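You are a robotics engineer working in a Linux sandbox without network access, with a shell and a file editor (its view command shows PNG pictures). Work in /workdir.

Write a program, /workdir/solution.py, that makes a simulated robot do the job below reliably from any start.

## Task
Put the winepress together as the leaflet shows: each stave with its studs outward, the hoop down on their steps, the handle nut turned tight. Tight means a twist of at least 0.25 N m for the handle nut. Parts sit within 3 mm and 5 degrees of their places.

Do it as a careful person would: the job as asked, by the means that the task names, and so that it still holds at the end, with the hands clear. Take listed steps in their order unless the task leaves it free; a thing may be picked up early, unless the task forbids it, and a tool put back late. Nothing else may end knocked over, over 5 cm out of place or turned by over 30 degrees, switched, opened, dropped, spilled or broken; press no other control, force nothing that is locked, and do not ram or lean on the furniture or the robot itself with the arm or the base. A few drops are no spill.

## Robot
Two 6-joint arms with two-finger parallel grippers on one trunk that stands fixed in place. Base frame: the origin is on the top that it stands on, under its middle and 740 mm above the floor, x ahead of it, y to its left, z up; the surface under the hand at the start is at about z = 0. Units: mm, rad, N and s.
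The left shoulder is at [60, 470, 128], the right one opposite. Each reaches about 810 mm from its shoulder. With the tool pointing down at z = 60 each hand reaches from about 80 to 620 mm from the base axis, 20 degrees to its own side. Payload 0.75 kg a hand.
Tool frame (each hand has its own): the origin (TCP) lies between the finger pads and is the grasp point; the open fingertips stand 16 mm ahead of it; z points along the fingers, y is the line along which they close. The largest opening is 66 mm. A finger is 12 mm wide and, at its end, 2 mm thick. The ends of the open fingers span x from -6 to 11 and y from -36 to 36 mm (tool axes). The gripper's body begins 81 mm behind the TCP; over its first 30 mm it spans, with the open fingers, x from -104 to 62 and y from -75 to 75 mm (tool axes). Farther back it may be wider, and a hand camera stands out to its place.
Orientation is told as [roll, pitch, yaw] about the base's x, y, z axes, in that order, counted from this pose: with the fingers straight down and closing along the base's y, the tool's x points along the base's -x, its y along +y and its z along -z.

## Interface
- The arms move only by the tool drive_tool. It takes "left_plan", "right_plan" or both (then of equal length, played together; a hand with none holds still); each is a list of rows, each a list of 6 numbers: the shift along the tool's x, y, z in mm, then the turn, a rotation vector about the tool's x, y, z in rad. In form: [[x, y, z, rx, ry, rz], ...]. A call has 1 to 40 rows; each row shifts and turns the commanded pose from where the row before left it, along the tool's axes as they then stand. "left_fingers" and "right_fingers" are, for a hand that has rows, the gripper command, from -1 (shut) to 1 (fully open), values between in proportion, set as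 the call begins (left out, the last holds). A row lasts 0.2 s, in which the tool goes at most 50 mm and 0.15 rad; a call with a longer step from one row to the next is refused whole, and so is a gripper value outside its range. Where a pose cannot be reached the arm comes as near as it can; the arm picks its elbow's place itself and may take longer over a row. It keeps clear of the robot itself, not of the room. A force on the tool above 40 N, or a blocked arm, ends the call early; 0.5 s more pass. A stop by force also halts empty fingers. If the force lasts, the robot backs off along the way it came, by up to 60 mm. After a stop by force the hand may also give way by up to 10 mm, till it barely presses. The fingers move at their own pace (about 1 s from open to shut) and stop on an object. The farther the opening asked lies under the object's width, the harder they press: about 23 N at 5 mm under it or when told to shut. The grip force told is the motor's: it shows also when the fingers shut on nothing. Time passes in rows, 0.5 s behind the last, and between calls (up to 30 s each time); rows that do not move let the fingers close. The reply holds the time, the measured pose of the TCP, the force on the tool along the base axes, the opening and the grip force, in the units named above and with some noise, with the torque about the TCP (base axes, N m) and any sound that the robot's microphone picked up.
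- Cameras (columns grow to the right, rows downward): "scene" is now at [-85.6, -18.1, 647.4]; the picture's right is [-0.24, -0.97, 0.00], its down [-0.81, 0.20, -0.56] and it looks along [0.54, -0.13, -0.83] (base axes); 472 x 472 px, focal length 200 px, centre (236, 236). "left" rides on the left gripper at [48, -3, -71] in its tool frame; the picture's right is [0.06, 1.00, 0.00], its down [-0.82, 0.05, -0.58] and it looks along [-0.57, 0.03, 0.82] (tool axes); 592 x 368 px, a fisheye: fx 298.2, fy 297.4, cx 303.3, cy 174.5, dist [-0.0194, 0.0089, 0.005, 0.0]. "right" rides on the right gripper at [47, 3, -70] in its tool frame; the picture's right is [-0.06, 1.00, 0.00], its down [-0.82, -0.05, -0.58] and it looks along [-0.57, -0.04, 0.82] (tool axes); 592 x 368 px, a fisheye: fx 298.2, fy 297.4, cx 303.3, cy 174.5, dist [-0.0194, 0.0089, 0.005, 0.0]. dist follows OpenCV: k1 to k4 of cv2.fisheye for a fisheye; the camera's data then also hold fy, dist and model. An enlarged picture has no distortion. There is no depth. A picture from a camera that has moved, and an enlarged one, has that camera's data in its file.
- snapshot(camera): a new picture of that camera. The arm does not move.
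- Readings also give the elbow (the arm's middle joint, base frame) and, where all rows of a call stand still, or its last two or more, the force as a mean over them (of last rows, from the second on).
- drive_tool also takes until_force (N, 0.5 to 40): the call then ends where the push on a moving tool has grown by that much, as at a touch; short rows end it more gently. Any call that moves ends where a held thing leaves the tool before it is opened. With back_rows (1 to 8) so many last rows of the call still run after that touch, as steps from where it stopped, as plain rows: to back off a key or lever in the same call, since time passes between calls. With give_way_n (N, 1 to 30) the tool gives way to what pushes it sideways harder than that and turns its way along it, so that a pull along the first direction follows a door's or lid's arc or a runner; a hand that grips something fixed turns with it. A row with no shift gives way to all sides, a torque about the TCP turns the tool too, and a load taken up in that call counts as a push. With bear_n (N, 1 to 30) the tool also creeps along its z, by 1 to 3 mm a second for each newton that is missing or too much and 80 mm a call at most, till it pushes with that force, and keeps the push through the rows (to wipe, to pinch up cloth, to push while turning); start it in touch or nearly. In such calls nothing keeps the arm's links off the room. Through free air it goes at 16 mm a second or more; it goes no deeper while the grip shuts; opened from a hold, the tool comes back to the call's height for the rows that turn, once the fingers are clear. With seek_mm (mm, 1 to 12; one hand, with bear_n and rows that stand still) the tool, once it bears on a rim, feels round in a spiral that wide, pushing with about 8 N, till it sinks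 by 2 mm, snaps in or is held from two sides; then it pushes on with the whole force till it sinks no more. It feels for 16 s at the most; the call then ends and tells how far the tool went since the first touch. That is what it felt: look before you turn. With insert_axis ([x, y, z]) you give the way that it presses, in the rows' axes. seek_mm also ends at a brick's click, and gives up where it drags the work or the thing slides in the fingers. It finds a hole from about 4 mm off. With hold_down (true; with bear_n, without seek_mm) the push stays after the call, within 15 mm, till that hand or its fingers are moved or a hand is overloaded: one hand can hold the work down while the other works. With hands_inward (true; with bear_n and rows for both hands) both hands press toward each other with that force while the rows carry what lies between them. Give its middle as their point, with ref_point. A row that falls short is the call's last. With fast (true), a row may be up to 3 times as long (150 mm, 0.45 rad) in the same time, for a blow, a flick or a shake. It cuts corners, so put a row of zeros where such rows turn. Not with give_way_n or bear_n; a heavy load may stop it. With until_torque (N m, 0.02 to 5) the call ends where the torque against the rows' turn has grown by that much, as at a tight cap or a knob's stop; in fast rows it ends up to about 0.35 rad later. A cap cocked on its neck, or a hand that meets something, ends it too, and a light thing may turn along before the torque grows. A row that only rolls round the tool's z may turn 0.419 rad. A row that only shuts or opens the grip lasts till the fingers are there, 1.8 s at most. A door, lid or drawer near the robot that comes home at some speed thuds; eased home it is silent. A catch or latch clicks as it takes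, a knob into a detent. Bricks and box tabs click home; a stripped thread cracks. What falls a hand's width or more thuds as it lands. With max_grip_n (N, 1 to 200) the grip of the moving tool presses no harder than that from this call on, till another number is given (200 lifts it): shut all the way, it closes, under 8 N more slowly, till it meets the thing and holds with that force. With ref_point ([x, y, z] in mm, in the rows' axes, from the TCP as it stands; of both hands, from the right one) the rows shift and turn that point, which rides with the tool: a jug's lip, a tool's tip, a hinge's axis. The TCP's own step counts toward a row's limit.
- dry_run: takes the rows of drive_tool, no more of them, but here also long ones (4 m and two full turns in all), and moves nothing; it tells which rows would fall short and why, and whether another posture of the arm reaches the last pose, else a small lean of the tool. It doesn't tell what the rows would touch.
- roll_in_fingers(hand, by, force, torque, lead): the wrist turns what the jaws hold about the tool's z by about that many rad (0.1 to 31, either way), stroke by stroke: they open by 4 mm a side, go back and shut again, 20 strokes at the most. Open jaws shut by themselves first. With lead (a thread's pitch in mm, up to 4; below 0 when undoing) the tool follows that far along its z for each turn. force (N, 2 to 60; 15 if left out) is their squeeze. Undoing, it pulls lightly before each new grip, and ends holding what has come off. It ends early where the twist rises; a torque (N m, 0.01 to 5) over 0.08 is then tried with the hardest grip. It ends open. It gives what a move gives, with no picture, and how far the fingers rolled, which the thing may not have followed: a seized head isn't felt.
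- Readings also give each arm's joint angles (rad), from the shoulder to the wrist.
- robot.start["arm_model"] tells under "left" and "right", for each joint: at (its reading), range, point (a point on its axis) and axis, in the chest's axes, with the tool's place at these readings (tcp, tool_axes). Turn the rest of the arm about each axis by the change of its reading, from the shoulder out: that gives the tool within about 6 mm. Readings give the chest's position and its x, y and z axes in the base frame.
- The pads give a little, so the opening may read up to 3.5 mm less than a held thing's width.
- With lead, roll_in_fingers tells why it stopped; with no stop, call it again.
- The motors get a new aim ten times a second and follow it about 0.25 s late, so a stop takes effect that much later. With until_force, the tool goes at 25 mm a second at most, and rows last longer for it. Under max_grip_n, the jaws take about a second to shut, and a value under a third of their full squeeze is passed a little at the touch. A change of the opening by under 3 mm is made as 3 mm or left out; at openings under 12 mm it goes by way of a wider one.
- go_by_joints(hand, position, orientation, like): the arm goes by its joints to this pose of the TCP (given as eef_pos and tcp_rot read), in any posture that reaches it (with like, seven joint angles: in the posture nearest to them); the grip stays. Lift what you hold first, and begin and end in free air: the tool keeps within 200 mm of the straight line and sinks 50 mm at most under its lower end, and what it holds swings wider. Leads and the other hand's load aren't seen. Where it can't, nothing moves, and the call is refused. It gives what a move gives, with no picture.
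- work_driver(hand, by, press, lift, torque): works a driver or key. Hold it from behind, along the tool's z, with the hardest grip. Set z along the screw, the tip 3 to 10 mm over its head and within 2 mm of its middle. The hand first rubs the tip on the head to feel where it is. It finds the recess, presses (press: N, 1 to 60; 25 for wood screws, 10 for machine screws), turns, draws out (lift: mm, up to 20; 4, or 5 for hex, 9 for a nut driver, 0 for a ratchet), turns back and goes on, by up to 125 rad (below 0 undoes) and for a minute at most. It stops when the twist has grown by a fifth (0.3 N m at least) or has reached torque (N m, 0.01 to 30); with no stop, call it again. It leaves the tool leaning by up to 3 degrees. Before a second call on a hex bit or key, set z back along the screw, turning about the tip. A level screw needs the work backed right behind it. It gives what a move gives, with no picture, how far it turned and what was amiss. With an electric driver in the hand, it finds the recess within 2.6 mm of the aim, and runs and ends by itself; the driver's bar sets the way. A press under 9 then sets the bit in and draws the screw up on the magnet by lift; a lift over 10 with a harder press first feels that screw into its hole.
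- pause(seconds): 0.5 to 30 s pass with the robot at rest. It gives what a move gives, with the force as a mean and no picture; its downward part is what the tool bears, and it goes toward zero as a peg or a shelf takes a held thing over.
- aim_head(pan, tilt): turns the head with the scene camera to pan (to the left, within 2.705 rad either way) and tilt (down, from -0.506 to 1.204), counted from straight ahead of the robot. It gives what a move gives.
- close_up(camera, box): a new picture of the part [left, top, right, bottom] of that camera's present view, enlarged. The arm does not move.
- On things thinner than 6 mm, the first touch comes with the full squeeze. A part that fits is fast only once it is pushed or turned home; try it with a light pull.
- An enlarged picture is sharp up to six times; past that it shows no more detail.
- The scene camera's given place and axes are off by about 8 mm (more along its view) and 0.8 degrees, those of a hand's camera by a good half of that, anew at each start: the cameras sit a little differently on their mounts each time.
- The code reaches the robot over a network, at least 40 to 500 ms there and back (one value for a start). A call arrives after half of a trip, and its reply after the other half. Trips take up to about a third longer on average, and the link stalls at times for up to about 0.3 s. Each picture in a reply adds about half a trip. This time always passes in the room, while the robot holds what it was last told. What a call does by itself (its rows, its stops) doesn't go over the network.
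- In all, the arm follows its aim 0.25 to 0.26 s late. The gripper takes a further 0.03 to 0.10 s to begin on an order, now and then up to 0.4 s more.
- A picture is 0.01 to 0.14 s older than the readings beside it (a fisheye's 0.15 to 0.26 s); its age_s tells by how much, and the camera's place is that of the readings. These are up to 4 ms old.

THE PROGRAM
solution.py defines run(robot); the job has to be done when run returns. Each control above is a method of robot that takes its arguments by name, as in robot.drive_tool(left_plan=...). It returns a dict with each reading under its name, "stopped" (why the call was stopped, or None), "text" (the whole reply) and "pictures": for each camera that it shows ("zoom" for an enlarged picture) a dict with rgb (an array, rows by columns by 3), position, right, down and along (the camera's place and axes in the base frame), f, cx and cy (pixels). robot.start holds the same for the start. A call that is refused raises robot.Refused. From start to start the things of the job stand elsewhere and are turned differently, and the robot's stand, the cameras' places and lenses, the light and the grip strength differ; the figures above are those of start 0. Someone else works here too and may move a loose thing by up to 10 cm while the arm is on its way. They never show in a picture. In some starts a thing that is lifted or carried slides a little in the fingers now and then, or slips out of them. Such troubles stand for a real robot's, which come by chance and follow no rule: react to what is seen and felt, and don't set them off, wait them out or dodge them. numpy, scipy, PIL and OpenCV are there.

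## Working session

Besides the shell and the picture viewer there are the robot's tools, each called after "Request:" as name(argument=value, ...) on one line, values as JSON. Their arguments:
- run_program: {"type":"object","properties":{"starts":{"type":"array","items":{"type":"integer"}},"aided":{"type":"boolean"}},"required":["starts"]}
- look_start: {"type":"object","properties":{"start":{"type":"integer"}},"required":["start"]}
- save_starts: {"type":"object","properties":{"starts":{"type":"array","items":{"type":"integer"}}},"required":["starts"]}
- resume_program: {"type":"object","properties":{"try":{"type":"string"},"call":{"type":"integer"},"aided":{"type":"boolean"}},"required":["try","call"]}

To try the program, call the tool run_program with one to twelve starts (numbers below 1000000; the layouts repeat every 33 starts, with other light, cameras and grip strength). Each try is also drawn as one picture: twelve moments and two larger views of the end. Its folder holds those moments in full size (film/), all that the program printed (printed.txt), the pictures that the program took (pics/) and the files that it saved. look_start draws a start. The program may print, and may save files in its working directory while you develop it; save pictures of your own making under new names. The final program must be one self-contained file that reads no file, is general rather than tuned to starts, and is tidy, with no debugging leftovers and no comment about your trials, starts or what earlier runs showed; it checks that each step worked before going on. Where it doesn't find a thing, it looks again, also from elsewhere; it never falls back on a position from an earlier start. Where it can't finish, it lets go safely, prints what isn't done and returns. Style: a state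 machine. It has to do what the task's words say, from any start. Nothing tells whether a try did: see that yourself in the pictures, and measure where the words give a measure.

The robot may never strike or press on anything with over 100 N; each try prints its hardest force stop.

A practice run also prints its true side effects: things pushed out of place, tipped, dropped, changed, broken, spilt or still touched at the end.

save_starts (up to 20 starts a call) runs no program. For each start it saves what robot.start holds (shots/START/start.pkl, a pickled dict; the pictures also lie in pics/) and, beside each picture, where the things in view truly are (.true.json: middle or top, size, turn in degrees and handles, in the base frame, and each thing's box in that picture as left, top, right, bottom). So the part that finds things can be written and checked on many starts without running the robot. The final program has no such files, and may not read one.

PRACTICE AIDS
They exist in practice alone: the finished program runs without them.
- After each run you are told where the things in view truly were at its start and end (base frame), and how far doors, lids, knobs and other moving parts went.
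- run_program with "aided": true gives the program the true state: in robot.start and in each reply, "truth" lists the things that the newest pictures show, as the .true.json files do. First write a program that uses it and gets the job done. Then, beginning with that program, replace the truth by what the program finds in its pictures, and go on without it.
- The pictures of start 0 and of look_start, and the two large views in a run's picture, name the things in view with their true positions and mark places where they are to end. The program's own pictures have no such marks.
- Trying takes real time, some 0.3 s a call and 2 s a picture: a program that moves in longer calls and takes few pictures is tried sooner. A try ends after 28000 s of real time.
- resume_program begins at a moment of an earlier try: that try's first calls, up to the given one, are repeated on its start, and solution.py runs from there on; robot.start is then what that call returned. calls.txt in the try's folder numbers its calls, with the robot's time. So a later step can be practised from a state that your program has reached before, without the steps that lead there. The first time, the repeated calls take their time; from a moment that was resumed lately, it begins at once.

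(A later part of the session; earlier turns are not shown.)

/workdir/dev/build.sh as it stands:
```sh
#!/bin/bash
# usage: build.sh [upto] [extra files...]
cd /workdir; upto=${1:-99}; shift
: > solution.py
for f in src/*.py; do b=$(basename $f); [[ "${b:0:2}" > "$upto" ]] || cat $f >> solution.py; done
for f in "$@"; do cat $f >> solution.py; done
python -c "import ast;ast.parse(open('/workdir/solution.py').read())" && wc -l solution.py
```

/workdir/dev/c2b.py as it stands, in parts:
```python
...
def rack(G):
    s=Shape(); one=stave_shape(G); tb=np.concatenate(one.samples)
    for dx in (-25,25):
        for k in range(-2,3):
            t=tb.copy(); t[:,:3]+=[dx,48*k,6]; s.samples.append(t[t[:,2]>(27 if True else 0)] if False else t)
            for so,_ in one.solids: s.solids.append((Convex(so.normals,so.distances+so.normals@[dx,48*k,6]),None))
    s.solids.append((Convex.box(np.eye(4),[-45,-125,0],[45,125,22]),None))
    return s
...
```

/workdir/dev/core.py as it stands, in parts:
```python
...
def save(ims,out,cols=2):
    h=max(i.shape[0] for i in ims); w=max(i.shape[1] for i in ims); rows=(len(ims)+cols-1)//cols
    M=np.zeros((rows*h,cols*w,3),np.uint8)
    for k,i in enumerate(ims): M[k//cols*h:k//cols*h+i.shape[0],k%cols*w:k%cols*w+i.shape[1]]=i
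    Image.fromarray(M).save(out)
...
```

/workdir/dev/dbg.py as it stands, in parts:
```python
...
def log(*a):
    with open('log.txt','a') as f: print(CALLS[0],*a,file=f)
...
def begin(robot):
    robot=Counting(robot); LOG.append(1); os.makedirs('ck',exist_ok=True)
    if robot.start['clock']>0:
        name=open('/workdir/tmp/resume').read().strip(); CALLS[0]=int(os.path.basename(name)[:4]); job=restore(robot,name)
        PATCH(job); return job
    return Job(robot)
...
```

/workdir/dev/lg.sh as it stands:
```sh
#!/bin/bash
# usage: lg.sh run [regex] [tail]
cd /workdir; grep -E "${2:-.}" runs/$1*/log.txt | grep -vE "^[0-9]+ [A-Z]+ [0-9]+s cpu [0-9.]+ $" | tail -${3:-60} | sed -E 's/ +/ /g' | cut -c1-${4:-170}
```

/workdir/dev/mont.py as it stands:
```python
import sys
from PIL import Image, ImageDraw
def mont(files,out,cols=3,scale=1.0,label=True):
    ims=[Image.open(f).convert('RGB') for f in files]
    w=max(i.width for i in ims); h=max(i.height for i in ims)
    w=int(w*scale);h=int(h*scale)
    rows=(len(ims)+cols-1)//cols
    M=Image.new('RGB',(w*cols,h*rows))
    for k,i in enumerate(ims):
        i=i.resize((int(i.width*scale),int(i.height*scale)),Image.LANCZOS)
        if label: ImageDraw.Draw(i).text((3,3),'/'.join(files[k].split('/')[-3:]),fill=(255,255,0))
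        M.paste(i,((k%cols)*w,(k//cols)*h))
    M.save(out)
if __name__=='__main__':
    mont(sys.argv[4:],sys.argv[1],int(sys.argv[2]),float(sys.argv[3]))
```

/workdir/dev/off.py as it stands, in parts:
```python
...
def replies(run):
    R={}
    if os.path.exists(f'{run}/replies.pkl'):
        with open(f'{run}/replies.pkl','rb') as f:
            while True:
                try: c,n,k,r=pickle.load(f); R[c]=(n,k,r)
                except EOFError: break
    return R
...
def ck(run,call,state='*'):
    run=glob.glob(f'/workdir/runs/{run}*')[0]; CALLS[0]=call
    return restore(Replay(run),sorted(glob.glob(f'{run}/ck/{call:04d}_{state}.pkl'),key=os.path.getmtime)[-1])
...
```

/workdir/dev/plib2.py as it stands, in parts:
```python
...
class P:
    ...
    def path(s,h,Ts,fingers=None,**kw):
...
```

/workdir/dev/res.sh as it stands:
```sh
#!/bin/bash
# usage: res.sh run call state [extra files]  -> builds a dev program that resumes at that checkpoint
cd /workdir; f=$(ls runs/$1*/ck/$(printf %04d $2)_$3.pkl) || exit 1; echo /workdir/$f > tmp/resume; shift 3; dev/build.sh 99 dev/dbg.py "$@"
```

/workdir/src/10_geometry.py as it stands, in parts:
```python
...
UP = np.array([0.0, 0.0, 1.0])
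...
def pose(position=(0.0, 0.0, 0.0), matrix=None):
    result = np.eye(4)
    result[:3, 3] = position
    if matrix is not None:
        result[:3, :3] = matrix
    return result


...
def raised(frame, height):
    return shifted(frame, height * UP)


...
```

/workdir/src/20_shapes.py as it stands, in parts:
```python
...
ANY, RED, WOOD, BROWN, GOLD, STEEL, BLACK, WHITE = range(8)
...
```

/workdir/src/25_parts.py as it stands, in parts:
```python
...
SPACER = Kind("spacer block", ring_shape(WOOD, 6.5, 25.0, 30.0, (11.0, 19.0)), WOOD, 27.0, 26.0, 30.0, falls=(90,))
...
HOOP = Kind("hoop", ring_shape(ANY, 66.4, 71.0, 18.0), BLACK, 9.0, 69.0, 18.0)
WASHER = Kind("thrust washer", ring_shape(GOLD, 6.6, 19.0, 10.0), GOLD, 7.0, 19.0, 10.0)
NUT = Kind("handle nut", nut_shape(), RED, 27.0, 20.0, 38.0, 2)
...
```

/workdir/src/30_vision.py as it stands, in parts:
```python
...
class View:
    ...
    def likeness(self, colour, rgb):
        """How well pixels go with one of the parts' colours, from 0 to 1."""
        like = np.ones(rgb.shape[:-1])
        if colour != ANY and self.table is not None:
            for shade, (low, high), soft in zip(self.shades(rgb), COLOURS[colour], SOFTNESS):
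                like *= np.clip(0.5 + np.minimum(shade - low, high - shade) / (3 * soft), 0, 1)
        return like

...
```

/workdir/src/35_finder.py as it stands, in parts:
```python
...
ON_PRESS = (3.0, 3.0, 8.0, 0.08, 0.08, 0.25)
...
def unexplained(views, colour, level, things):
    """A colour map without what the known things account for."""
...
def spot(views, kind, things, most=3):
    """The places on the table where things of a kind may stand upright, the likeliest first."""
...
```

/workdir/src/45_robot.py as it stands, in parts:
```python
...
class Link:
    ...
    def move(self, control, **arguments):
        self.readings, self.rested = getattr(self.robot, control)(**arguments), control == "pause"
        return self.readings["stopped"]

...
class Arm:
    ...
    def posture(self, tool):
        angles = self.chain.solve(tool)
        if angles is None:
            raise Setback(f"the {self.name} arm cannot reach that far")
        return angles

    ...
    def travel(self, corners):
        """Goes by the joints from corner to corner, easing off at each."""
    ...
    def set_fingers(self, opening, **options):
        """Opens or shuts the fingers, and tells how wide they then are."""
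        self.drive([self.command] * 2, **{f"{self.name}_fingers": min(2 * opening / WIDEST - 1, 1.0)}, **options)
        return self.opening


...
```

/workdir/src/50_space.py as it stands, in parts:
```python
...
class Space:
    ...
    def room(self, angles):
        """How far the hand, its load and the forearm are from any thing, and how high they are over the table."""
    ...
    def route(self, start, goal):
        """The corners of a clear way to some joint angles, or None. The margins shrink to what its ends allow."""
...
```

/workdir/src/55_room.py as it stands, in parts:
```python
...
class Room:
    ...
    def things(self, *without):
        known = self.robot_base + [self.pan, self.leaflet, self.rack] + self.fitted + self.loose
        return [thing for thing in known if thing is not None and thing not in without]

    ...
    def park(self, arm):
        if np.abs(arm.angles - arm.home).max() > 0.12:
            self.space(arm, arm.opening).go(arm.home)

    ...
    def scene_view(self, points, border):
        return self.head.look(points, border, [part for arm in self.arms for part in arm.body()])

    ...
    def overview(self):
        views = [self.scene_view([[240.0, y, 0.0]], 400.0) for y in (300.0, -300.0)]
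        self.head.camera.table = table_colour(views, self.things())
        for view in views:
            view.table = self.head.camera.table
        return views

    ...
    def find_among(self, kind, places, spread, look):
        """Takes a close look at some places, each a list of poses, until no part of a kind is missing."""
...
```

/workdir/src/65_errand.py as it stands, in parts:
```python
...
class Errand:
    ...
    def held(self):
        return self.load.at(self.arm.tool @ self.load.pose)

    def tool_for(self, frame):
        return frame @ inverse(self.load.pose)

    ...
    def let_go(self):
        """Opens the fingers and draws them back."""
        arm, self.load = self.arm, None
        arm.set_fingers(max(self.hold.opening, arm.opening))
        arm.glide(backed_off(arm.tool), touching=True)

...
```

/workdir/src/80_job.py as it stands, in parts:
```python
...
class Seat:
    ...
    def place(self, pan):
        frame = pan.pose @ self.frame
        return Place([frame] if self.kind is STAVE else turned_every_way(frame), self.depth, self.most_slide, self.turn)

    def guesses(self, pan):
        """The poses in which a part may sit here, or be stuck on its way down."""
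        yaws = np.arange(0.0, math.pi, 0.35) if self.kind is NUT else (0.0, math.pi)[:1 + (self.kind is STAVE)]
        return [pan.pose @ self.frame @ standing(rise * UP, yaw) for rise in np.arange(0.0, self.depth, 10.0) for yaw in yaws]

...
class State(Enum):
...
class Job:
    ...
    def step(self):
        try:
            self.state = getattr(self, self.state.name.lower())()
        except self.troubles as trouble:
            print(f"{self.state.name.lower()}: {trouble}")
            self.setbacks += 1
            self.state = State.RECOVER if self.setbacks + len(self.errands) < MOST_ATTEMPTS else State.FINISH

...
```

View /workdir/tmp/m.png

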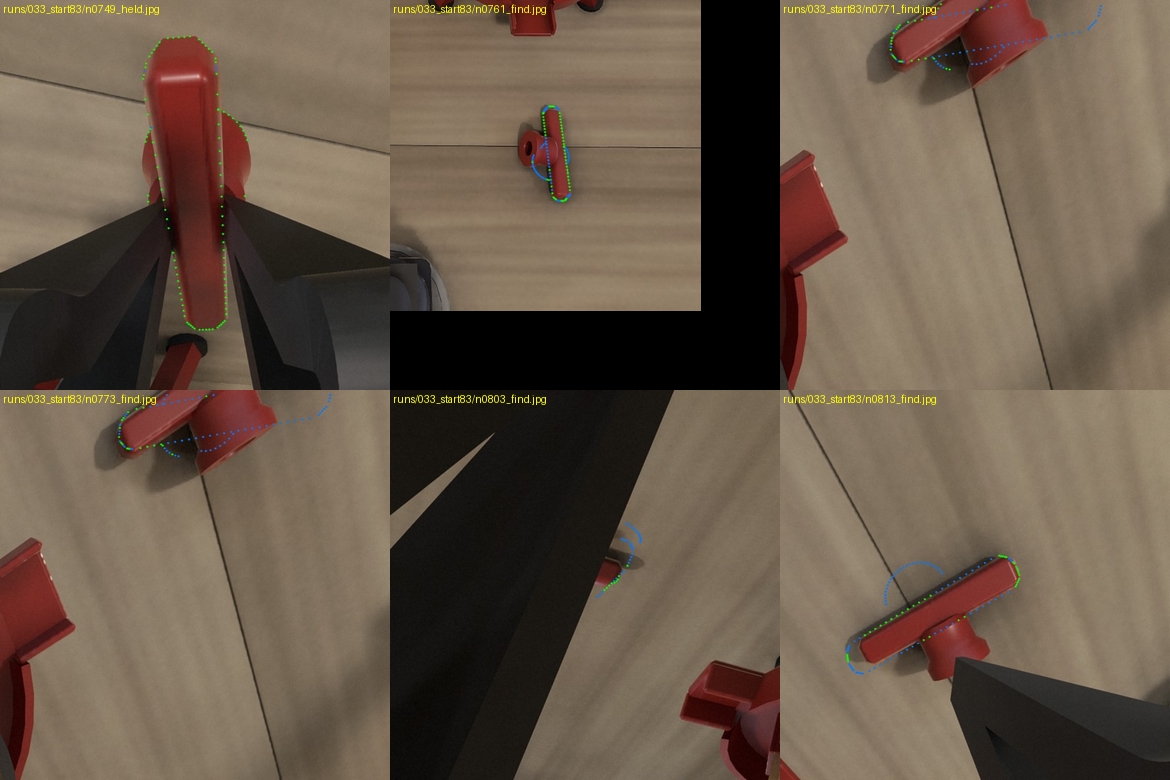

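```bash
cd /workdir; grep -l "left the tool" runs/*/printed.txt runs/*/log.txt 2>/dev/null | xargs -n1 dirname | sort -u; ls runs | wc -l; for r in 032_start71 033_start77 033_start83; do echo $r; grep -B4 -A6 "left the tool" runs/$r/log.txt | cut -c1-150 | sed -E 's/ +/ /g' | head -16; done; cat dev/ed.py; cat dev/rep.py
```

```text
runs/007_start12
runs/032_start71
runs/033_start77
runs/033_start83
71
032_start71
106 CHOOSE 189s cpu 0.5 
110 seen 0.94/142 [-0.9 0.8 1.3 -0. -0.1 -0. ] 0.77
111 APPROACH 202s cpu 0.2 
114 grasp [-0.1 1.5 -0.7 0.2 0.2 0.2] 43.0
115 TEXT drive_tool stopped in row 7 (right hand): the held thing left the tool; the commanded pose is now the measured one right joints allow a tur
115 GRASP 210s cpu 0.0 SETBACK
119 RECOVER 218s cpu 0.0 
121 find 0.34/142 [ 302.8 -140.5 76.2] pressing plate 0.11
124 facing [66.8 58.2]
124 rack 0.70/1833 [333.9 155.7 0.6] 0.6681468691608772
131 find 0.92/187 [ 231.4 -576.5 -0. ] pressing plate 0.69
033_start77
307 facing [54.6 45.9]
307 seen 0.82/151 [-0.3 0. 1.7 0. 0.2 0.4] 0.58
308 APPROACH 597s cpu 1.1 
311 grasp [-0.7 -0. 0.1 0. -0.1 -0.3] 6.0
312 TEXT drive_tool stopped in row 7 (left hand): the held thing left the tool; the commanded pose is now the measured one left joints allow a turn 
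312 GRASP 604s cpu 0.0 SETBACK
316 RECOVER 614s cpu 0.0 
318 find 0.19/131 [381.8 197. 78.9] stave 0.06
321 facing [63.6 48.1]
321 rack 0.68/1192 [395.1 448.7 1.1] 0.6361475973337657
326 find 0.20/144 [372.1 538.6 6. ] stave 0.05
033_start83
743 APPROACH 1214s cpu 0.4 
746 grasp [ 0.2 -0.1 -0.2 0.3 0. 0. ] 13.5
747 GRASP 1220s cpu 0.0 
749 held 0.89/104 [ 0. -0.4 -0. -0.5 -0. -0. ] [0. 0. 0.] [104]
750 TEXT drive_tool stopped in row 5 (right hand): the held thing left the tool; the commanded pose is now the measured one right joints allow a tur
750 CARRY 1223s cpu 0.8 SETBACK
754 RECOVER 1232s cpu 0.1 
756 find 0.32/124 [ 353.1 -136.6 192.7] handle nut 0.11
759 facing [59. 59.]
759 rack 0.61/196 [323.1 178.1 1.7] 0.5902398865199784
761 find 0.47/123 [ 127.7 -150.8 -0. ] handle nut 0.4
def sub(path,old,new):
    import glob
    path=path if '/' in path else glob.glob(f'/workdir/src/{path}*')[0]
    s=open(path).read(); assert s.count(old)==1,(path,old,s.count(old)); open(path,'w').write(s.replace(old,new))
def between(path,start,end,new):
    import glob
    path=path if '/' in path else glob.glob(f'/workdir/src/{path}*')[0]
    s=open(path).read(); i=s.index(start); j=s.index(end,i+1) if end else len(s); open(path,'w').write(s[:i]+new+s[j:])
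"""usage: re.py runprefix[,..] STATE [kind regex] [threshold]; replays one state from all checkpoints"""
exec(open('/workdir/dev/off.py').read())
import re as _re
if os.path.exists('/workdir/tmp/patch.py'): exec(open('/workdir/tmp/patch.py').read())
rows=[]
def note(tag,fit,d=None,*more):
    if fit is not None and tag!='goal': rows.append((name,tag,CALLS[0],fit.support,fit.merit,fit.samples,np.array(d)))
for prefix in sys.argv[1].split(','):
  for run in sorted(glob.glob(f'/workdir/runs/{prefix}*')):
    for f in sorted(glob.glob(f'{run}/ck/*_{sys.argv[2]}.pkl')):
        job=ck(os.path.basename(run),int(os.path.basename(f)[:4]),sys.argv[2])
        if len(sys.argv)>3 and not _re.search(sys.argv[3],job.errand.name): continue
        name=os.path.basename(run)[-8:]+' '+job.errand.name[:5]
        try: getattr(job,sys.argv[2].lower())()
        except (AssertionError,KeyError): pass
        except Setback as x: print(name,CALLS[0],x)
T=float(sys.argv[4]) if len(sys.argv)>4 else 0.6
for n,t,c,s,m,k,d in rows:
    if s<T or length(d[:3])>3.5: print(n,t,c,f'{s:.2f} {m:.2f} /{k}',d[:6]*[1,1,1,57.3,57.3,57.3],d[6:])
for key in sorted({(r[0].split()[1],r[1]) for r in rows}):
    R=[r for r in rows if (r[0].split()[1],r[1])==key]; S=[r[3] for r in R]; M=[r[4] for r in R]; D=[length(r[6][:3]) for r in R]
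    print(key,len(R),f'support {min(S):.2f} {np.median(S):.2f} merit {min(M):.2f} {np.median(M):.2f} shift {np.median(D):.1f} {max(D):.1f}')
```

```bash
cd /workdir; cat > tmp/drop1.py <<'EOF'


def drop(job, rows):
    e=job.errand; arm=e.arm
    if rows:
        above = e.tool_for(raised(e.leave.frame, e.leave.place.stroke))
        space=job.room.space(arm, e.hold.width, e.load)
        corners=space.route(arm.angles, arm.posture(above))
        keep=arm.follow
        arm.follow=lambda path,**o: keep(path[:rows],**o)
        arm.travel(corners); del arm.follow
    log('DROP',e.name,rows,e.held.pose[:3,3],'from',e.take.frame[:3,3])
    arm.set_fingers(arm.opening+5)
    job.room.link.move('pause',seconds=1.0)
def run(robot):
    job=begin(robot); room=job.room
    for k,rows in enumerate(ROWS):
        while job.state is not State.CARRY: job.step()
        drop(job,rows)
        job.errand.let_go(); room.park(job.errand.arm); job.errand=None; job.state=State.CHOOSE; job.errands=[]
        v=room.scene_view([room.rack.pose[:3,3]+40*UP],200.)
        Image.fromarray(v.rgb.astype(np.uint8)).save(f'drop{k}.jpg')
ROWS=[0,0,0,2,3,4]
EOF
ls runs/033_start82/ck | head -40 | tr '\n' ' '; ls runs/033_start78/ck | head -40 | tr '\n' ' '
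```

```text
0000_WAKE.pkl 0022_CALIBRATE.pkl 0070_SURVEY.pkl 0081_CHOOSE.pkl 0082_APPROACH.pkl 0087_GRASP.pkl 0091_CARRY.pkl 0094_LOWER.pkl 0101_RELEASE.pkl 0103_CHECK.pkl 0106_CHOOSE.pkl 0107_APPROACH.pkl 0112_GRASP.pkl 0116_CARRY.pkl 0119_LOWER.pkl 0126_RELEASE.pkl 0128_CHECK.pkl 0131_CHOOSE.pkl 0132_APPROACH.pkl 0137_GRASP.pkl 0143_CARRY.pkl 0146_LOWER.pkl 0153_RELEASE.pkl 0155_CHECK.pkl 0158_CHOOSE.pkl 0159_APPROACH.pkl 0164_GRASP.pkl 0169_CARRY.pkl 0172_LOWER.pkl 0179_RELEASE.pkl 0181_CHECK.pkl 0184_CHOOSE.pkl 0186_APPROACH.pkl 0191_GRASP.pkl 0195_CARRY.pkl 0198_LOWER.pkl 0206_RELEASE.pkl 0208_CHECK.pkl 0211_CHOOSE.pkl 0212_APPROACH.pkl 0000_WAKE.pkl 0022_CALIBRATE.pkl 0069_SURVEY.pkl 0088_CHOOSE.pkl 0089_APPROACH.pkl 0094_GRASP.pkl 0098_CARRY.pkl 0101_LOWER.pkl 0108_RELEASE.pkl 0110_CHECK.pkl 0113_CHOOSE.pkl 0114_APPROACH.pkl 0119_GRASP.pkl 0123_CARRY.pkl 0126_LOWER.pkl 0133_RELEASE.pkl 0135_CHECK.pkl 0138_CHOOSE.pkl 0139_APPROACH.pkl 0144_GRASP.pkl 0148_CARRY.pkl 0151_LOWER.pkl 0158_RELEASE.pkl 0160_CHECK.pkl 0163_CHOOSE.pkl 0164_APPROACH.pkl 0169_GRASP.pkl 0175_CARRY.pkl 0178_LOWER.pkl 0185_RELEASE.pkl 0187_CHECK.pkl 0190_CHOOSE.pkl 0192_APPROACH.pkl 0197_GRASP.pkl 0201_CARRY.pkl 0204_LOWER.pkl 0212_RELEASE.pkl 0214_CHECK.pkl 0217_CHOOSE.pkl 0218_APPROACH.pkl 
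```

```bash
cd /workdir; dev/res.sh 033_start82 184 CHOOSE tmp/drop1.py; dev/lg.sh 033_start77 . 2000 170 | awk '$1>=312 && $1<=345'
```

```text
2439 solution.py
312 TEXT drive_tool stopped in row 7 (left hand): the held thing left the tool; the commanded pose is now the measured one left joints allow a turn about the tool's z of:
312 GRASP 604s cpu 0.0 SETBACK
318 find 0.19/131 [381.8 197. 78.9] stave 0.06
321 facing [63.6 48.1]
321 rack 0.68/1192 [395.1 448.7 1.1] 0.6361475973337657
326 find 0.20/144 [372.1 538.6 6. ] stave 0.05
327 find 0.71/180 [373.4 500.2 6. ] stave 0.66
328 plan stave left [373. 500. 6.] cost 2/1 slide 0 lean 15 
332 facing [55.3 43.9]
332 seen 0.78/122 [-0.1 -0.9 -0.5 -0.1 0.1 -0.5] 0.55
337 grasp [-1.1 -0.4 -0.5 0. -0.4 0.2] 6.0
340 held 0.77/115 [-0.1 0.6 0.2 1. 0.1 -0.5] [0. 0. 0.] [115]
343 goal 0.72/55 [ 0. 0.1 -0.7 -0. 0. 0. ]
345 held 0.90/218 [-0.3 0.1 0.2 -0.4 -0.1 0.2] [-0.2 0.1 -0.6] [123, 95]
```

Request:
resume_program(try="033_start82", call=184)

```text
start 82: the program ran to its end; ended at 485 s after 112 calls; force stops 0; side effects: none; picture: runs/034_start82/film.png
truly, at the start (base frame, mm): press pan middle [215.0, 7.0, 100.0], turned 93.0 degrees; stave middle [251.0, 385.0, 62.0], turned -74.0 degrees; stave middle [264.0, 339.0, 62.0], turned -74.0 degrees; stave middle [277.0, 293.0, 62.0], turned -74.0 degrees; stave middle [291.0, 247.0, 62.0], turned -74.0 degrees; stave middle [304.0, 200.0, 62.0], turned -74.0 degrees; stave middle [203.0, 371.0, 62.0], turned -74.0 degrees; stave middle [216.0, 325.0, 62.0], turned -74.0 degrees; stave middle [229.0, 279.0, 62.0], turned -74.0 degrees; stave middle [243.0, 233.0, 62.0], turned -74.0 degrees; stave middle [256.0, 187.0, 62.0], turned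 -74.0 degrees; hoop middle [364.0, -202.0, 9.0], turned -94.0 degrees; drain disc middle [202.0, -182.0, 11.0], turned -87.0 degrees; pressing plate middle [36.0, -299.0, 15.0], turned -117.0 degrees; spacer block middle [294.0, -411.0, 15.0], turned -110.0 degrees; spacer block middle [412.0, -13.0, 15.0], turned 27.0 degrees
truly, at the end (base frame, mm): press pan middle [215.0, 7.0, 100.0], turned 93.0 degrees; stave middle [251.0, 386.0, 62.0], turned -74.0 degrees; stave middle [263.0, 339.0, 62.0], turned -76.0 degrees; stave middle [277.0, 292.0, 62.0], turned -73.0 degrees; stave middle [290.0, 247.0, 62.0], turned -74.0 degrees; stave middle [304.0, 201.0, 62.0], turned -74.0 degrees; stave middle [202.0, 370.0, 62.0], turned -74.0 degrees; stave middle [217.0, 325.0, 62.0], turned -74.0 degrees; stave middle [229.0, 279.0, 62.0], turned -74.0 degrees; stave middle [242.0, 233.0, 62.0], turned -74.0 degrees; stave middle [256.0, 187.0, 62.0], turned -74.0 degrees; hoop middle [364.0, -202.0, 9.0], turned -94.0 degrees; drain disc middle [208.0, 7.0, 73.0], turned 0.0 degrees; pressing plate middle [207.0, 6.0, 99.0], turned 90.0 degrees; spacer block middle [208.0, 6.0, 159.0], turned -130.0 degrees; spacer block middle [208.0, 6.0, 129.0], turned 55.0 degrees
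```

```bash
cd /workdir; dev/lg.sh 034 'DROP|TEXT|SETB' 30 200; R=runs/034_start82; python dev/mont.py tmp/m.png 3 0.8 $R/drop*.jpg
```

```text
195 DROP stave 0 [250. 385.3 42.1] from [252. 384.6 6. ]
214 DROP stave 0 [204. 369.7 44. ] from [205.2 371.2 6. ]
231 DROP stave 0 [263.6 340.1 42.2] from [265.7 338.6 6. ]
251 DROP stave 2 [219.4 325.2 63.8] from [218.3 325.4 6. ]
269 DROP stave 3 [280.2 293.3 81.4] from [278.8 292.8 6. ]
289 DROP stave 4 [232.7 278.4 106.7] from [231.3 279.3 6. ]
290 TEXT drive_tool None left joints allow a turn about the tool's z of: [2.618, -3.491] | heard: thud
```

```bash
cd /workdir; sed -i 's/^ROWS=.*/ROWS=[5,6,7,9,11,13]/' tmp/drop1.py; dev/res.sh 033_start82 184 CHOOSE tmp/drop1.py
```

```text
2439 solution.py
```

Request:
resume_program(try="033_start82", call=184)

```text
start 82: the program ran to its end; ended at 490 s after 110 calls; force stops 0; side effects: none; picture: runs/035_start82/film.png
truly, at the start (base frame, mm): press pan middle [215.0, 7.0, 100.0], turned 93.0 degrees; stave middle [251.0, 385.0, 62.0], turned -74.0 degrees; stave middle [264.0, 339.0, 62.0], turned -74.0 degrees; stave middle [277.0, 293.0, 62.0], turned -74.0 degrees; stave middle [291.0, 247.0, 62.0], turned -74.0 degrees; stave middle [304.0, 200.0, 62.0], turned -74.0 degrees; stave middle [203.0, 371.0, 62.0], turned -74.0 degrees; stave middle [216.0, 325.0, 62.0], turned -74.0 degrees; stave middle [229.0, 279.0, 62.0], turned -74.0 degrees; stave middle [243.0, 233.0, 62.0], turned -74.0 degrees; stave middle [256.0, 187.0, 62.0], turned -74.0 degrees; hoop middle [364.0, -202.0, 9.0], turned -94.0 degrees; drain disc middle [202.0, -182.0, 11.0], turned -87.0 degrees; pressing plate middle [36.0, -299.0, 15.0], turned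 -117.0 degrees; spacer block middle [294.0, -411.0, 15.0], turned -110.0 degrees; spacer block middle [412.0, -13.0, 15.0], turned 27.0 degrees
truly, at the end (base frame, mm): press pan middle [215.0, 7.0, 100.0], turned 93.0 degrees; stave middle [257.0, 383.0, 78.0], turned -74.0 degrees; stave middle [264.0, 339.0, 62.0], turned -74.0 degrees; stave middle [286.0, 294.0, 62.0], turned -74.0 degrees; stave middle [291.0, 247.0, 62.0], turned -74.0 degrees; stave middle [304.0, 200.0, 62.0], turned -74.0 degrees; stave middle [192.0, 384.0, 66.0], turned -76.0 degrees; stave middle [216.0, 326.0, 62.0], turned -74.0 degrees; stave middle [221.0, 265.0, 78.0], turned -77.0 degrees; stave middle [243.0, 233.0, 62.0], turned -74.0 degrees; stave middle [256.0, 187.0, 62.0], turned -74.0 degrees; hoop middle [364.0, -202.0, 9.0], turned -94.0 degrees; drain disc middle [208.0, 7.0, 73.0], turned 0.0 degrees; pressing plate middle [207.0, 6.0, 99.0], turned 90.0 degrees; spacer block middle [208.0, 6.0, 159.0], turned -130.0 degrees; spacer block middle [208.0, 6.0, 129.0], turned 55.0 degrees
```

```bash
cd /workdir; dev/lg.sh 035 'DROP|SETB' 30 200; R=runs/035_start82; python dev/mont.py tmp/m.png 3 0.8 $R/drop*.jpg
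```

```text
196 DROP stave 5 [258.8 383.2 141.4] from [252. 384.6 6. ]
215 DROP stave 6 [207.4 371. 163.2] from [205.3 371.3 6. ]
233 DROP stave 7 [265.7 339.9 179.8] from [266.2 338.7 6. ]
251 DROP stave 9 [216.4 325.1 164.6] from [218.6 325.4 6. ]
269 DROP stave 11 [278.4 293.3 182.2] from [279.2 292.9 6. ]
287 DROP stave 13 [221.5 266.2 176.8] from [231.8 279.3 6. ]
```

View /workdir/tmp/m.png

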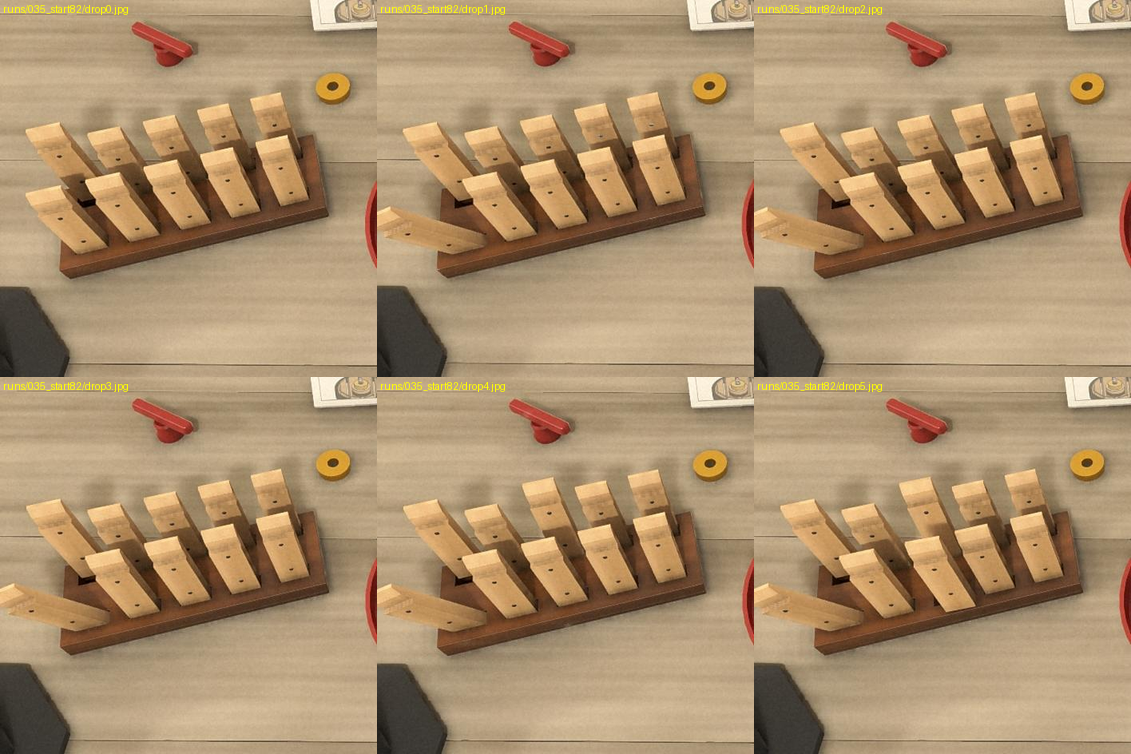

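```bash
cd /workdir; for s in 80 85 86; do echo $s; dev/lg.sh 033_start$s 'find.*(washer|spacer)|plan (thrust|spacer)' 100 100 | awk '{printf "%s; ", $0}' | sed -E 's/thrust washer/W/g; s/spacer block/S/g; s/ find//g' | cut -c1-1500; echo; ls runs/033_start$s/ck | grep SURVEY | tr '\n' ' '; echo; done
```

```text
80
24 0.12/173 [645.1 414.5 -0. ] S 0.08; 25 0.32/102 [ 557.3 -368.8 25. ] S 0.23; 26 0.13/118 [638.4 558.2 25. ] S 0.1; 27 0.10/173 [619.5 440.6 25. ] S 0.07; 28 0.15/176 [599.6 529.8 25. ] S 0.11; 29 0.19/175 [ 236. -363.9 25. ] S 0.14; 30 0.15/174 [517.7 380.3 25. ] S 0.12; 31 0.33/99 [ 648.7 -415.7 -0. ] W 0.23; 32 0.33/101 [ 595.8 -488.1 -0. ] W 0.21; 33 0.10/99 [680.8 538.5 -0. ] W 0.09; 34 0.21/99 [629.6 533.9 -0. ] W 0.14; 35 0.32/99 [ 638.1 -517.4 0. ] W 0.19; 96 0.92/175 [ 561.4 -404.2 -0. ] S 0.82; 97 0.08/176 [678.5 579.9 -0. ] S 0.07; 98 0.13/175 [673.2 409. 0. ] S 0.1; 99 0.30/175 [543.8 156. 0. ] S 0.21; 100 0.13/174 [586.5 542.8 0. ] S 0.11; 101 0.12/173 [ 250.5 -382.1 0. ] S 0.09; 102 0.31/120 [ 577.9 -415.6 25. ] S 0.25; 103 0.24/80 [637.8 551.3 25. ] S 0.19; 104 0.13/175 [617.8 399.3 25. ] S 0.11; 105 0.15/166 [575. 505.1 25. ] S 0.13; 106 0.14/175 [536.9 414.7 25. ] S 0.09; 107 0.22/178 [ 236.4 -403.4 25. ] S 0.15; 108 0.33/99 [ 658.9 -427.4 -0. ] W 0.23; 109 0.26/101 [ 603.9 -501.5 -0. ] W 0.21; 110 0.11/99 [685.2 543.8 0. ] W 0.1; 111 0.23/99 [ 651.9 -528.8 -0. ] W 0.16; 112 0.27/99 [647.7 489.4 -0. ] W 0.17; 201 0.08/176 [677.3 579.9 -0. ] S 0.06; 202 0.30/175 [540.6 160.8 0. ] S 0.22; 203 0.10/173 [ 244. -379.9 -0. ] S 0.07; 204 0.47/174 [683.5 211.7 0. ] S 0.31; 205 0.12/174 [586.9 542.9 -0. ] S 0.1; 206 0.26/78 [637.6 551.1 25. ] S 0.2; 207 0.13/175 [637.6 406.1 25. ] S 0.11; 208 0.18/95 [579.8 506.2 25. ] S 0.14; 209 0.13/175 [536.4 448.9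 25. ] S 0.09;

0083_SURVEY.pkl 0193_SURVEY.pkl 0713_SURVEY.pkl 
85
19 0.92/174 [ 446. -376.9 -0. ] S 0.83; 20 0.92/176 [ 368.3 -493.8 -0. ] S 0.86; 21 0.30/99 [ 695.3 -473.5 0. ] W 0.18; 22 0.29/99 [ 645.2 -542.1 0. ] W 0.21; 23 0.30/99 [ 733.7 -570.9 -0. ] W 0.2; 24 0.11/99 [731.5 489.1 -0. ] W 0.1; 25 0.26/99 [681. 472.9 -0. ] W 0.16; 84 0.27/99 [ 702.8 -477.7 -0. ] W 0.19; 85 0.30/99 [ 647. -537.2 -0. ] W 0.2; 86 0.28/99 [ 742.8 -565.3 0. ] W 0.17; 87 0.10/99 [724.4 496.5 0. ] W 0.09; 88 0.17/99 [680.7 478.4 -0. ] W 0.11; 175 0.43/96 [262.5 -33. 129.5] S 0.34; 182 0.93/175 [ 340.2 -574.6 -0. ] S 0.86; 183 0.32/99 [ 702.8 -474. 0. ] W 0.2; 184 0.24/99 [ 654. -544.9 0. ] W 0.18; 185 0.36/99 [ 742. -567.9 -0. ] W 0.24; 186 0.10/99 [725.5 495.6 -0. ] W 0.09; 187 0.19/99 [679.4 475.7 0. ] W 0.12; 572 0.88/103 [483.6 259.1 -0. ] W 0.8; 

0073_SURVEY.pkl 0173_SURVEY.pkl 0565_SURVEY.pkl 
86
19 0.92/173 [ 533. -344.1 -0. ] S 0.86; 20 0.91/172 [ 364.1 -398.5 -0. ] S 0.84; 21 0.30/100 [ 643.6 -435.8 0. ] W 0.19; 22 0.33/100 [ 592.7 -509.7 0. ] W 0.23; 23 0.30/99 [ 669.5 -527.6 -0. ] W 0.2; 24 0.11/99 [682.3 530.9 -0. ] W 0.1; 25 0.21/99 [642.9 480. -0. ] W 0.16; 85 0.29/100 [ 650.4 -429.1 0. ] W 0.2; 86 0.36/100 [ 599.6 -502.7 0. ] W 0.25; 87 0.27/99 [ 682.6 -523.5 0. ] W 0.16; 88 0.22/99 [ 647.5 -536.9 -0. ] W 0.16; 89 0.11/99 [689.2 538.8 -0. ] W 0.1; 288 0.27/100 [ 650.4 -428.8 0. ] W 0.19; 289 0.36/100 [ 599.5 -502.6 0. ] W 0.26; 290 0.28/99 [ 682.7 -523.1 0. ] W 0.14; 291 0.25/99 [ 643.3 -534.3 -0. ] W 0.16; 292 0.11/99 [688.9 539.1 0. ] W 0.1; 513 0.86/103 [419.5 255.1 -0. ] W 0.79; 

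0073_SURVEY.pkl 0279_SURVEY.pkl 0506_SURVEY.pkl 
```

```bash
cd /workdir; cat > tmp/t.py <<'EOF'
exec(open('/workdir/dev/off.py').read())
job=ck('033_start80',193,'SURVEY'); room=job.room
try: room.find_among(job.seats[0].kind,[job.seats[0].guesses(room.pan)],ON_PRESS,room.scene_view) if job.errands else None
except Exception as e: print(e)
views=room.overview()
v=views[1]; like=v.likeness(WOOD,v.rgb)
vals=unexplained(views,WOOD,27,room.things())
print(spot(views,SPACER,room.things(),6))
save([v.rgb.astype(np.uint8),np.dstack([like*255]*3).astype(np.uint8),cv2.resize(np.dstack([vals*255]*3).astype(np.uint8)[::-1,::-1],None,fx=1.34,fy=1.34),np.array(Image.open('/workdir/runs/033_start80/n0203_find.jpg'))],'/workdir/tmp/m.png',2)
EOF
python tmp/t.py
```

```text
[array([674., 576.,   0.]), array([542., 156.,   0.]), array([ 242., -380.,    0.]), array([678., 208.,   0.]), array([586., 540.,   0.]), array([666., 412.,   0.])]
```

View /workdir/tmp/m.png

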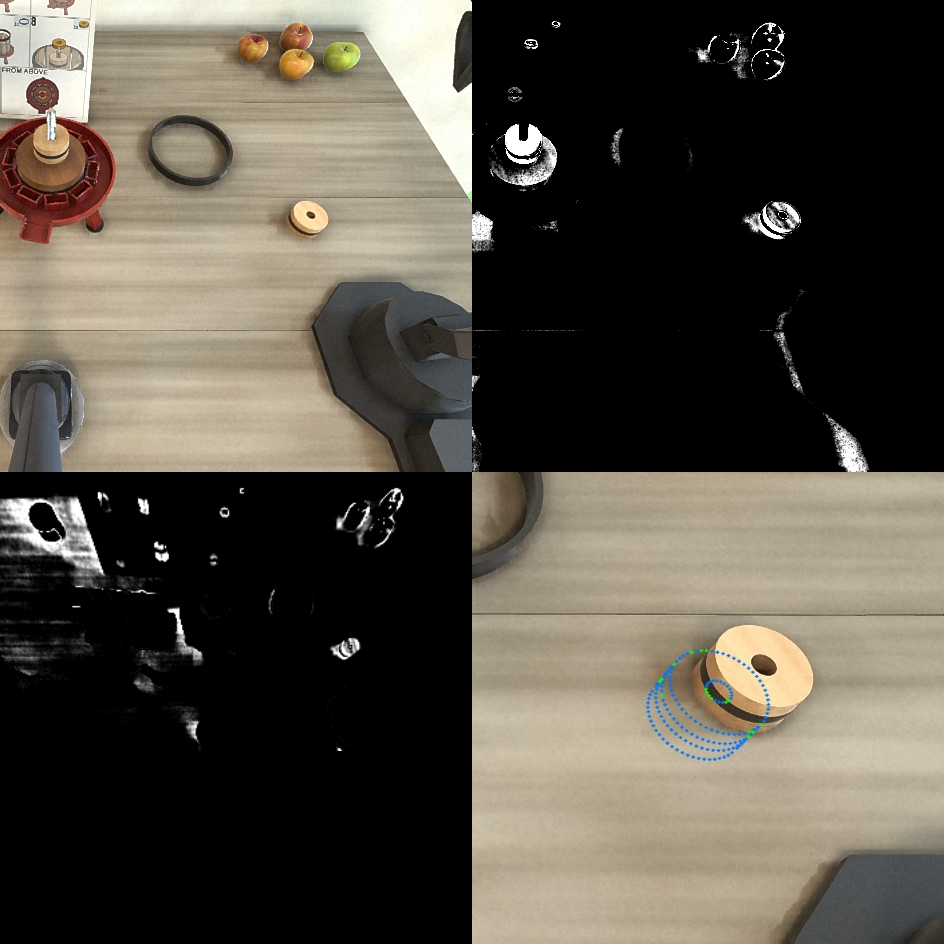

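```bash
cd /workdir; for s in 80 81; do dev/lg.sh 033_start$s ' rack ' 100 100 | awk '{printf "%s; ", $0}'; echo; done; grep -h " rack " runs/03[23]*/log.txt | sed -E 's/[][]/ /g' | awk '{split($3,a,"/"); if (a[1]<0.66 || $6>4 || $6<-4) print}' | sed -E 's/ +/ /g' | cut -c1-60 | sort -u | head -30 | tr '\n' ';'; ls runs/033_start80/n00[0-9]*rack* runs/033_start81/*rack*
```

```text
14 rack 0.68/1809 [307.8 260.1 1.4] 0.6169391432163791; 86 rack 0.61/1520 [318.6 250.3 -14.1] 0.5267781203683601; 197 rack 0.69/1830 [318.1 250.1 0.5] 0.6245438987689561; 717 rack 0.66/219 [317.2 250.4 0.7] 0.6402168273925781; 
14 rack 0.68/1732 [417.4 215. 0.8] 0.6225839627853523; 71 rack 0.68/1758 [414.8 218.7 0.8] 0.617385588390465; 505 rack 0.60/550 [414. 218.8 0.9] 0.5479625613120446; 926 rack 0.50/477 [425.5 218.1 -7.3] 0.40578011631387967; 927 rack 0.71/550 [431. 219.3 1.7] 0.6507494700200908; 
1061 rack 0.62/196 323. 178.1 1.8 0.5987820408297974;1137 rack 0.60/196 323.1 178.1 1.8 0.5802084954039565;1213 rack 0.61/196 323.1 178.1 1.8 0.5896978441951344;1288 rack 0.61/196 323.1 178.1 1.8 0.5896062037898498;1363 rack 0.60/196 323.1 178.1 1.8 0.5754878567260446;14 rack 0.15/1783 364.9 366. 2.7 0.1152633874147756;1439 rack 0.62/196 323.1 178.1 1.8 0.6034145083242249;1516 rack 0.61/196 323.1 178.1 1.8 0.5845271134839475;1591 rack 0.61/196 323.1 178.1 1.8 0.5937238196724827;505 rack 0.60/550 414. 218.8 0.9 0.5479625613120446;510 rack 0.59/219 306.3 283.8 1.4 0.5765999615452696;71 rack 0.23/1468 387.9 290.6 5.7 0.17843528794687383;72 rack 0.17/1454 355.4 339.3 12.2 0.11637153423806873;72 rack 0.22/1280 345.5 166. -9.6 0.14663414420105667;73 rack 0.27/1803 396.3 467.9 1.6 0.17882762924824724;759 rack 0.61/196 323.1 178.1 1.7 0.5902398865199784;834 rack 0.61/196 323.1 178.1 1.7 0.59391207544549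;86 rack 0.61/1520 318.6 250.3 -14.1 0.5267781203683601;910 rack 0.61/196 323.1 178.1 1.8 0.5939357164994027;926 rack 0.50/477 425.5 218.1 -7.3 0.40578011631387967;986 rack 0.62/196 323.1 178.1 1.7 0.5941913478004123;runs/033_start80/n0014_rack.jpg
runs/033_start80/n0086_rack.jpg
runs/033_start81/n0014_rack.jpg
runs/033_start81/n0071_rack.jpg
runs/033_start81/n0505_rack.jpg
runs/033_start81/n0926_rack.jpg
runs/033_start81/n0927_rack.jpg
```

```bash
cd /workdir; python dev/mont.py tmp/m.png 3 0.82 runs/033_start80/n0086_rack.jpg runs/033_start80/n0197_rack.jpg runs/033_start81/n0071_rack.jpg runs/033_start81/n0505_rack.jpg runs/033_start81/n0926_rack.jpg runs/033_start81/n0927_rack.jpg; dev/lg.sh 033_start81 'plan|seen|TEXT' 200 110 | awk '$1>=330 && $1<=960' | cut -c1-110 | head -30
```

```text
333 plan stave left [391. 267. 6.] cost 5/5 slide 0 lean 25 
337 seen 0.74/110 [-0.5 -0.4 0.8 -0.1 0.4 0.2] 0.56
359 plan stave left [438. 216. 6.] cost 2/0 slide 0 lean -0 -> [110. 0. 0.]
363 seen 0.83/149 [ 0.8 0.2 1.5 -0.2 0. -0.1] 0.57
384 plan stave right [110. 1. 1.] cost 1/2 slide 0 lean 15 
388 seen 0.92/165 [-0. 1.3 1.1 0.3 -0. 0.1] 0.76
413 plan stave left [389. 219. 6.] cost 3/7 slide 0 lean -25 
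417 seen 0.75/90 [-0. 0.9 2.6 0.3 0.3 0.2] 0.58
439 plan stave left [437. 170. 6.] cost 7/11 slide 0 lean -35 
444 seen 0.74/90 [ 0. -0.4 1.1 0.3 -0.2 -0.3] 0.55
475 plan stave left [387. 173. 6.] cost 0/0 slide 0 lean 0 -> [145. 70. 0.]
479 seen 0.83/151 [-0.2 0.1 1.7 0.2 0.2 0.1] 0.69
524 plan stave left [147. 72. 6.] cost 17/20 slide 0 lean -65 -> [145. 70. 0.]
528 seen 0.71/133 [ 8.5 -1.4 1.5 0. 0.7 0. ] 0.67
788 TEXT drive_tool stopped in row 6 (left hand): the force on the tool passed its limit at 40 N (the readings
941 plan stave left [179. 176. -0.] cost 0/2 slide 0 lean -0 -> [145. 70. 0.]
945 seen 0.91/165 [-0.7 -0.7 2. -0.1 0.1 -0. ] 0.81
```

View /workdir/tmp/m.png

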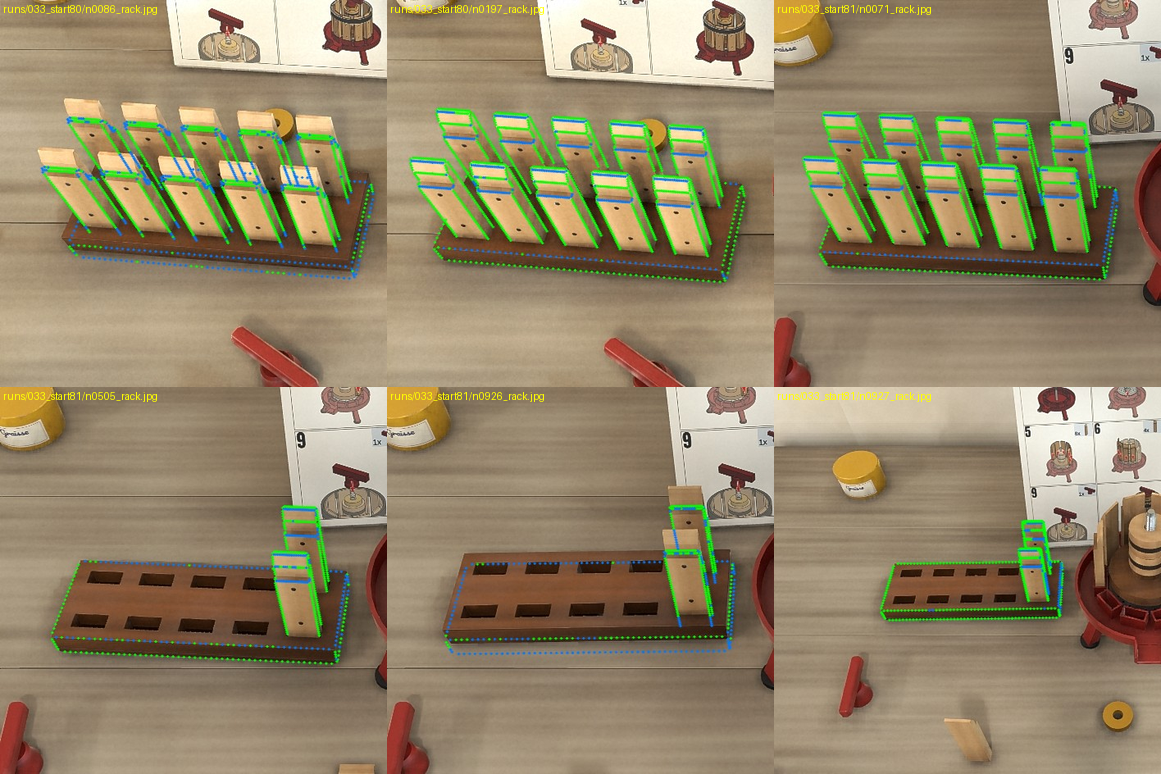

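```bash
cd /workdir; dev/lg.sh 033_start81 . 3000 150 | awk '($1>=590 && $1<=606) || ($1>=655 && $1<=670) || ($1>=783 && $1<=795) || ($1>=916 && $1<=924)' | grep -v hover | cut -c1-150; cat > tmp/t.py <<'EOF'
exec(open('/workdir/dev/off.py').read())
R=replies('/workdir/runs/033_start81')
prev=None
for c in range(505,927):
    n,k,r=R[c]
    if 'left_eef_pos' in r:
        p=np.array(r['left_eef_pos'])
        if prev is None or np.linalg.norm(p-prev)>45: print(c,p,np.degrees(r['left_tcp_rot']),np.array(r['left_contact_force'])); prev=p
EOF
python tmp/t.py
```

```text
592 push [ 2.7 0.2 5.2 0.1 -0.5 -0.1] -1.5 [-0.9 2.4 12.6]
595 held 0.73/121 [-1.2 -0.4 2.2 -0.5 -3. -0.2] [0. 0. 0.] [121]
598 push [ 0. 1.9 7.7 -0.7 -0.5 0.8] -1.5 [-2.5 8.5 26.5]
599 LOWER 1029s cpu 4.5 SETBACK
602 held 0.76/121 [ 0. -0. 0. -0. 0. 0.] [0. 0. 0.] [121]
605 held 0.74/121 [-0. 0. 0.1 -0.1 -0. 0.1] [0. 0. 0.] [121]
656 push [-0.4 0.8 5.5 -0.1 0.2 0.1] -1.5 [-4.3 3.6 18.8]
659 held 0.77/121 [-0.4 -0. -0.1 0.1 -1.3 -0. ] [0. 0. 0.] [121]
662 push [ 0.7 -0.6 8.8 -0.8 0.2 -0.2] -1.5 [-7.2 7.7 30.8]
663 LOWER 1124s cpu 4.4 SETBACK
666 held 0.73/121 [ 0.1 -0. 0.8 -0.1 0.8 0. ] [0. 0. 0.] [121]
669 held 0.74/121 [ 0.1 -0. -0.2 -0.1 0.2 0. ] [0. 0. 0.] [121]
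785 held 0.78/121 [-0.4 0. -0.1 0.3 -1.3 -0.1] [0. 0. 0.] [121]
788 TEXT drive_tool stopped in row 6 (left hand): the force on the tool passed its limit at 40 N (the readings are from after the stop); the commanded
788 push [ 0.3 -0.4 9.6 -1.3 0.1 0.1] -1.5 [ 1.6 -2.3 0.7]
789 LOWER 1302s cpu 4.5 SETBACK
792 held 0.74/121 [ 0.1 -0. 0.8 -0.4 0.8 0.1] [0. 0. 0.] [121]
917 push [ 0.4 0.5 5.8 -0.1 0.2 0. ] -1.5 [-1.6 1.2 19.8]
918 LOWER 1484s cpu 4.3 SETBACK
923 find 0.42/185 [361.2 25.1 73.3] stave 0.31
525 [248.7 452.7 327.4] [ 2.2 -1.1  0.2] [ 4.3 -1.3  5. ]
526 [247.4  70.3  57.9] [ -0.2 -22.7 178.6] [-7.4 12.1  1.1]
538 [148.2  82.9 139.3] [-3.6 62.7 40.3] [ 0.5 -1.4  4.8]
542 [150.   86.2  79.1] [-1.5 64.8 41.9] [-0.1 -1.1  3.9]
603 [192.7 177.  104.1] [ 2.  73.8 -1.1] [-7.   7.   2.8]
920 [236.7 173.4  89.6] [ 3.3 73.   1. ] [-11.6   7.6   3.1]
921 [251.  455.1 332.3] [ 2.1 -1.2 -0.2] [ 6.9 -2.4  7.9]
```

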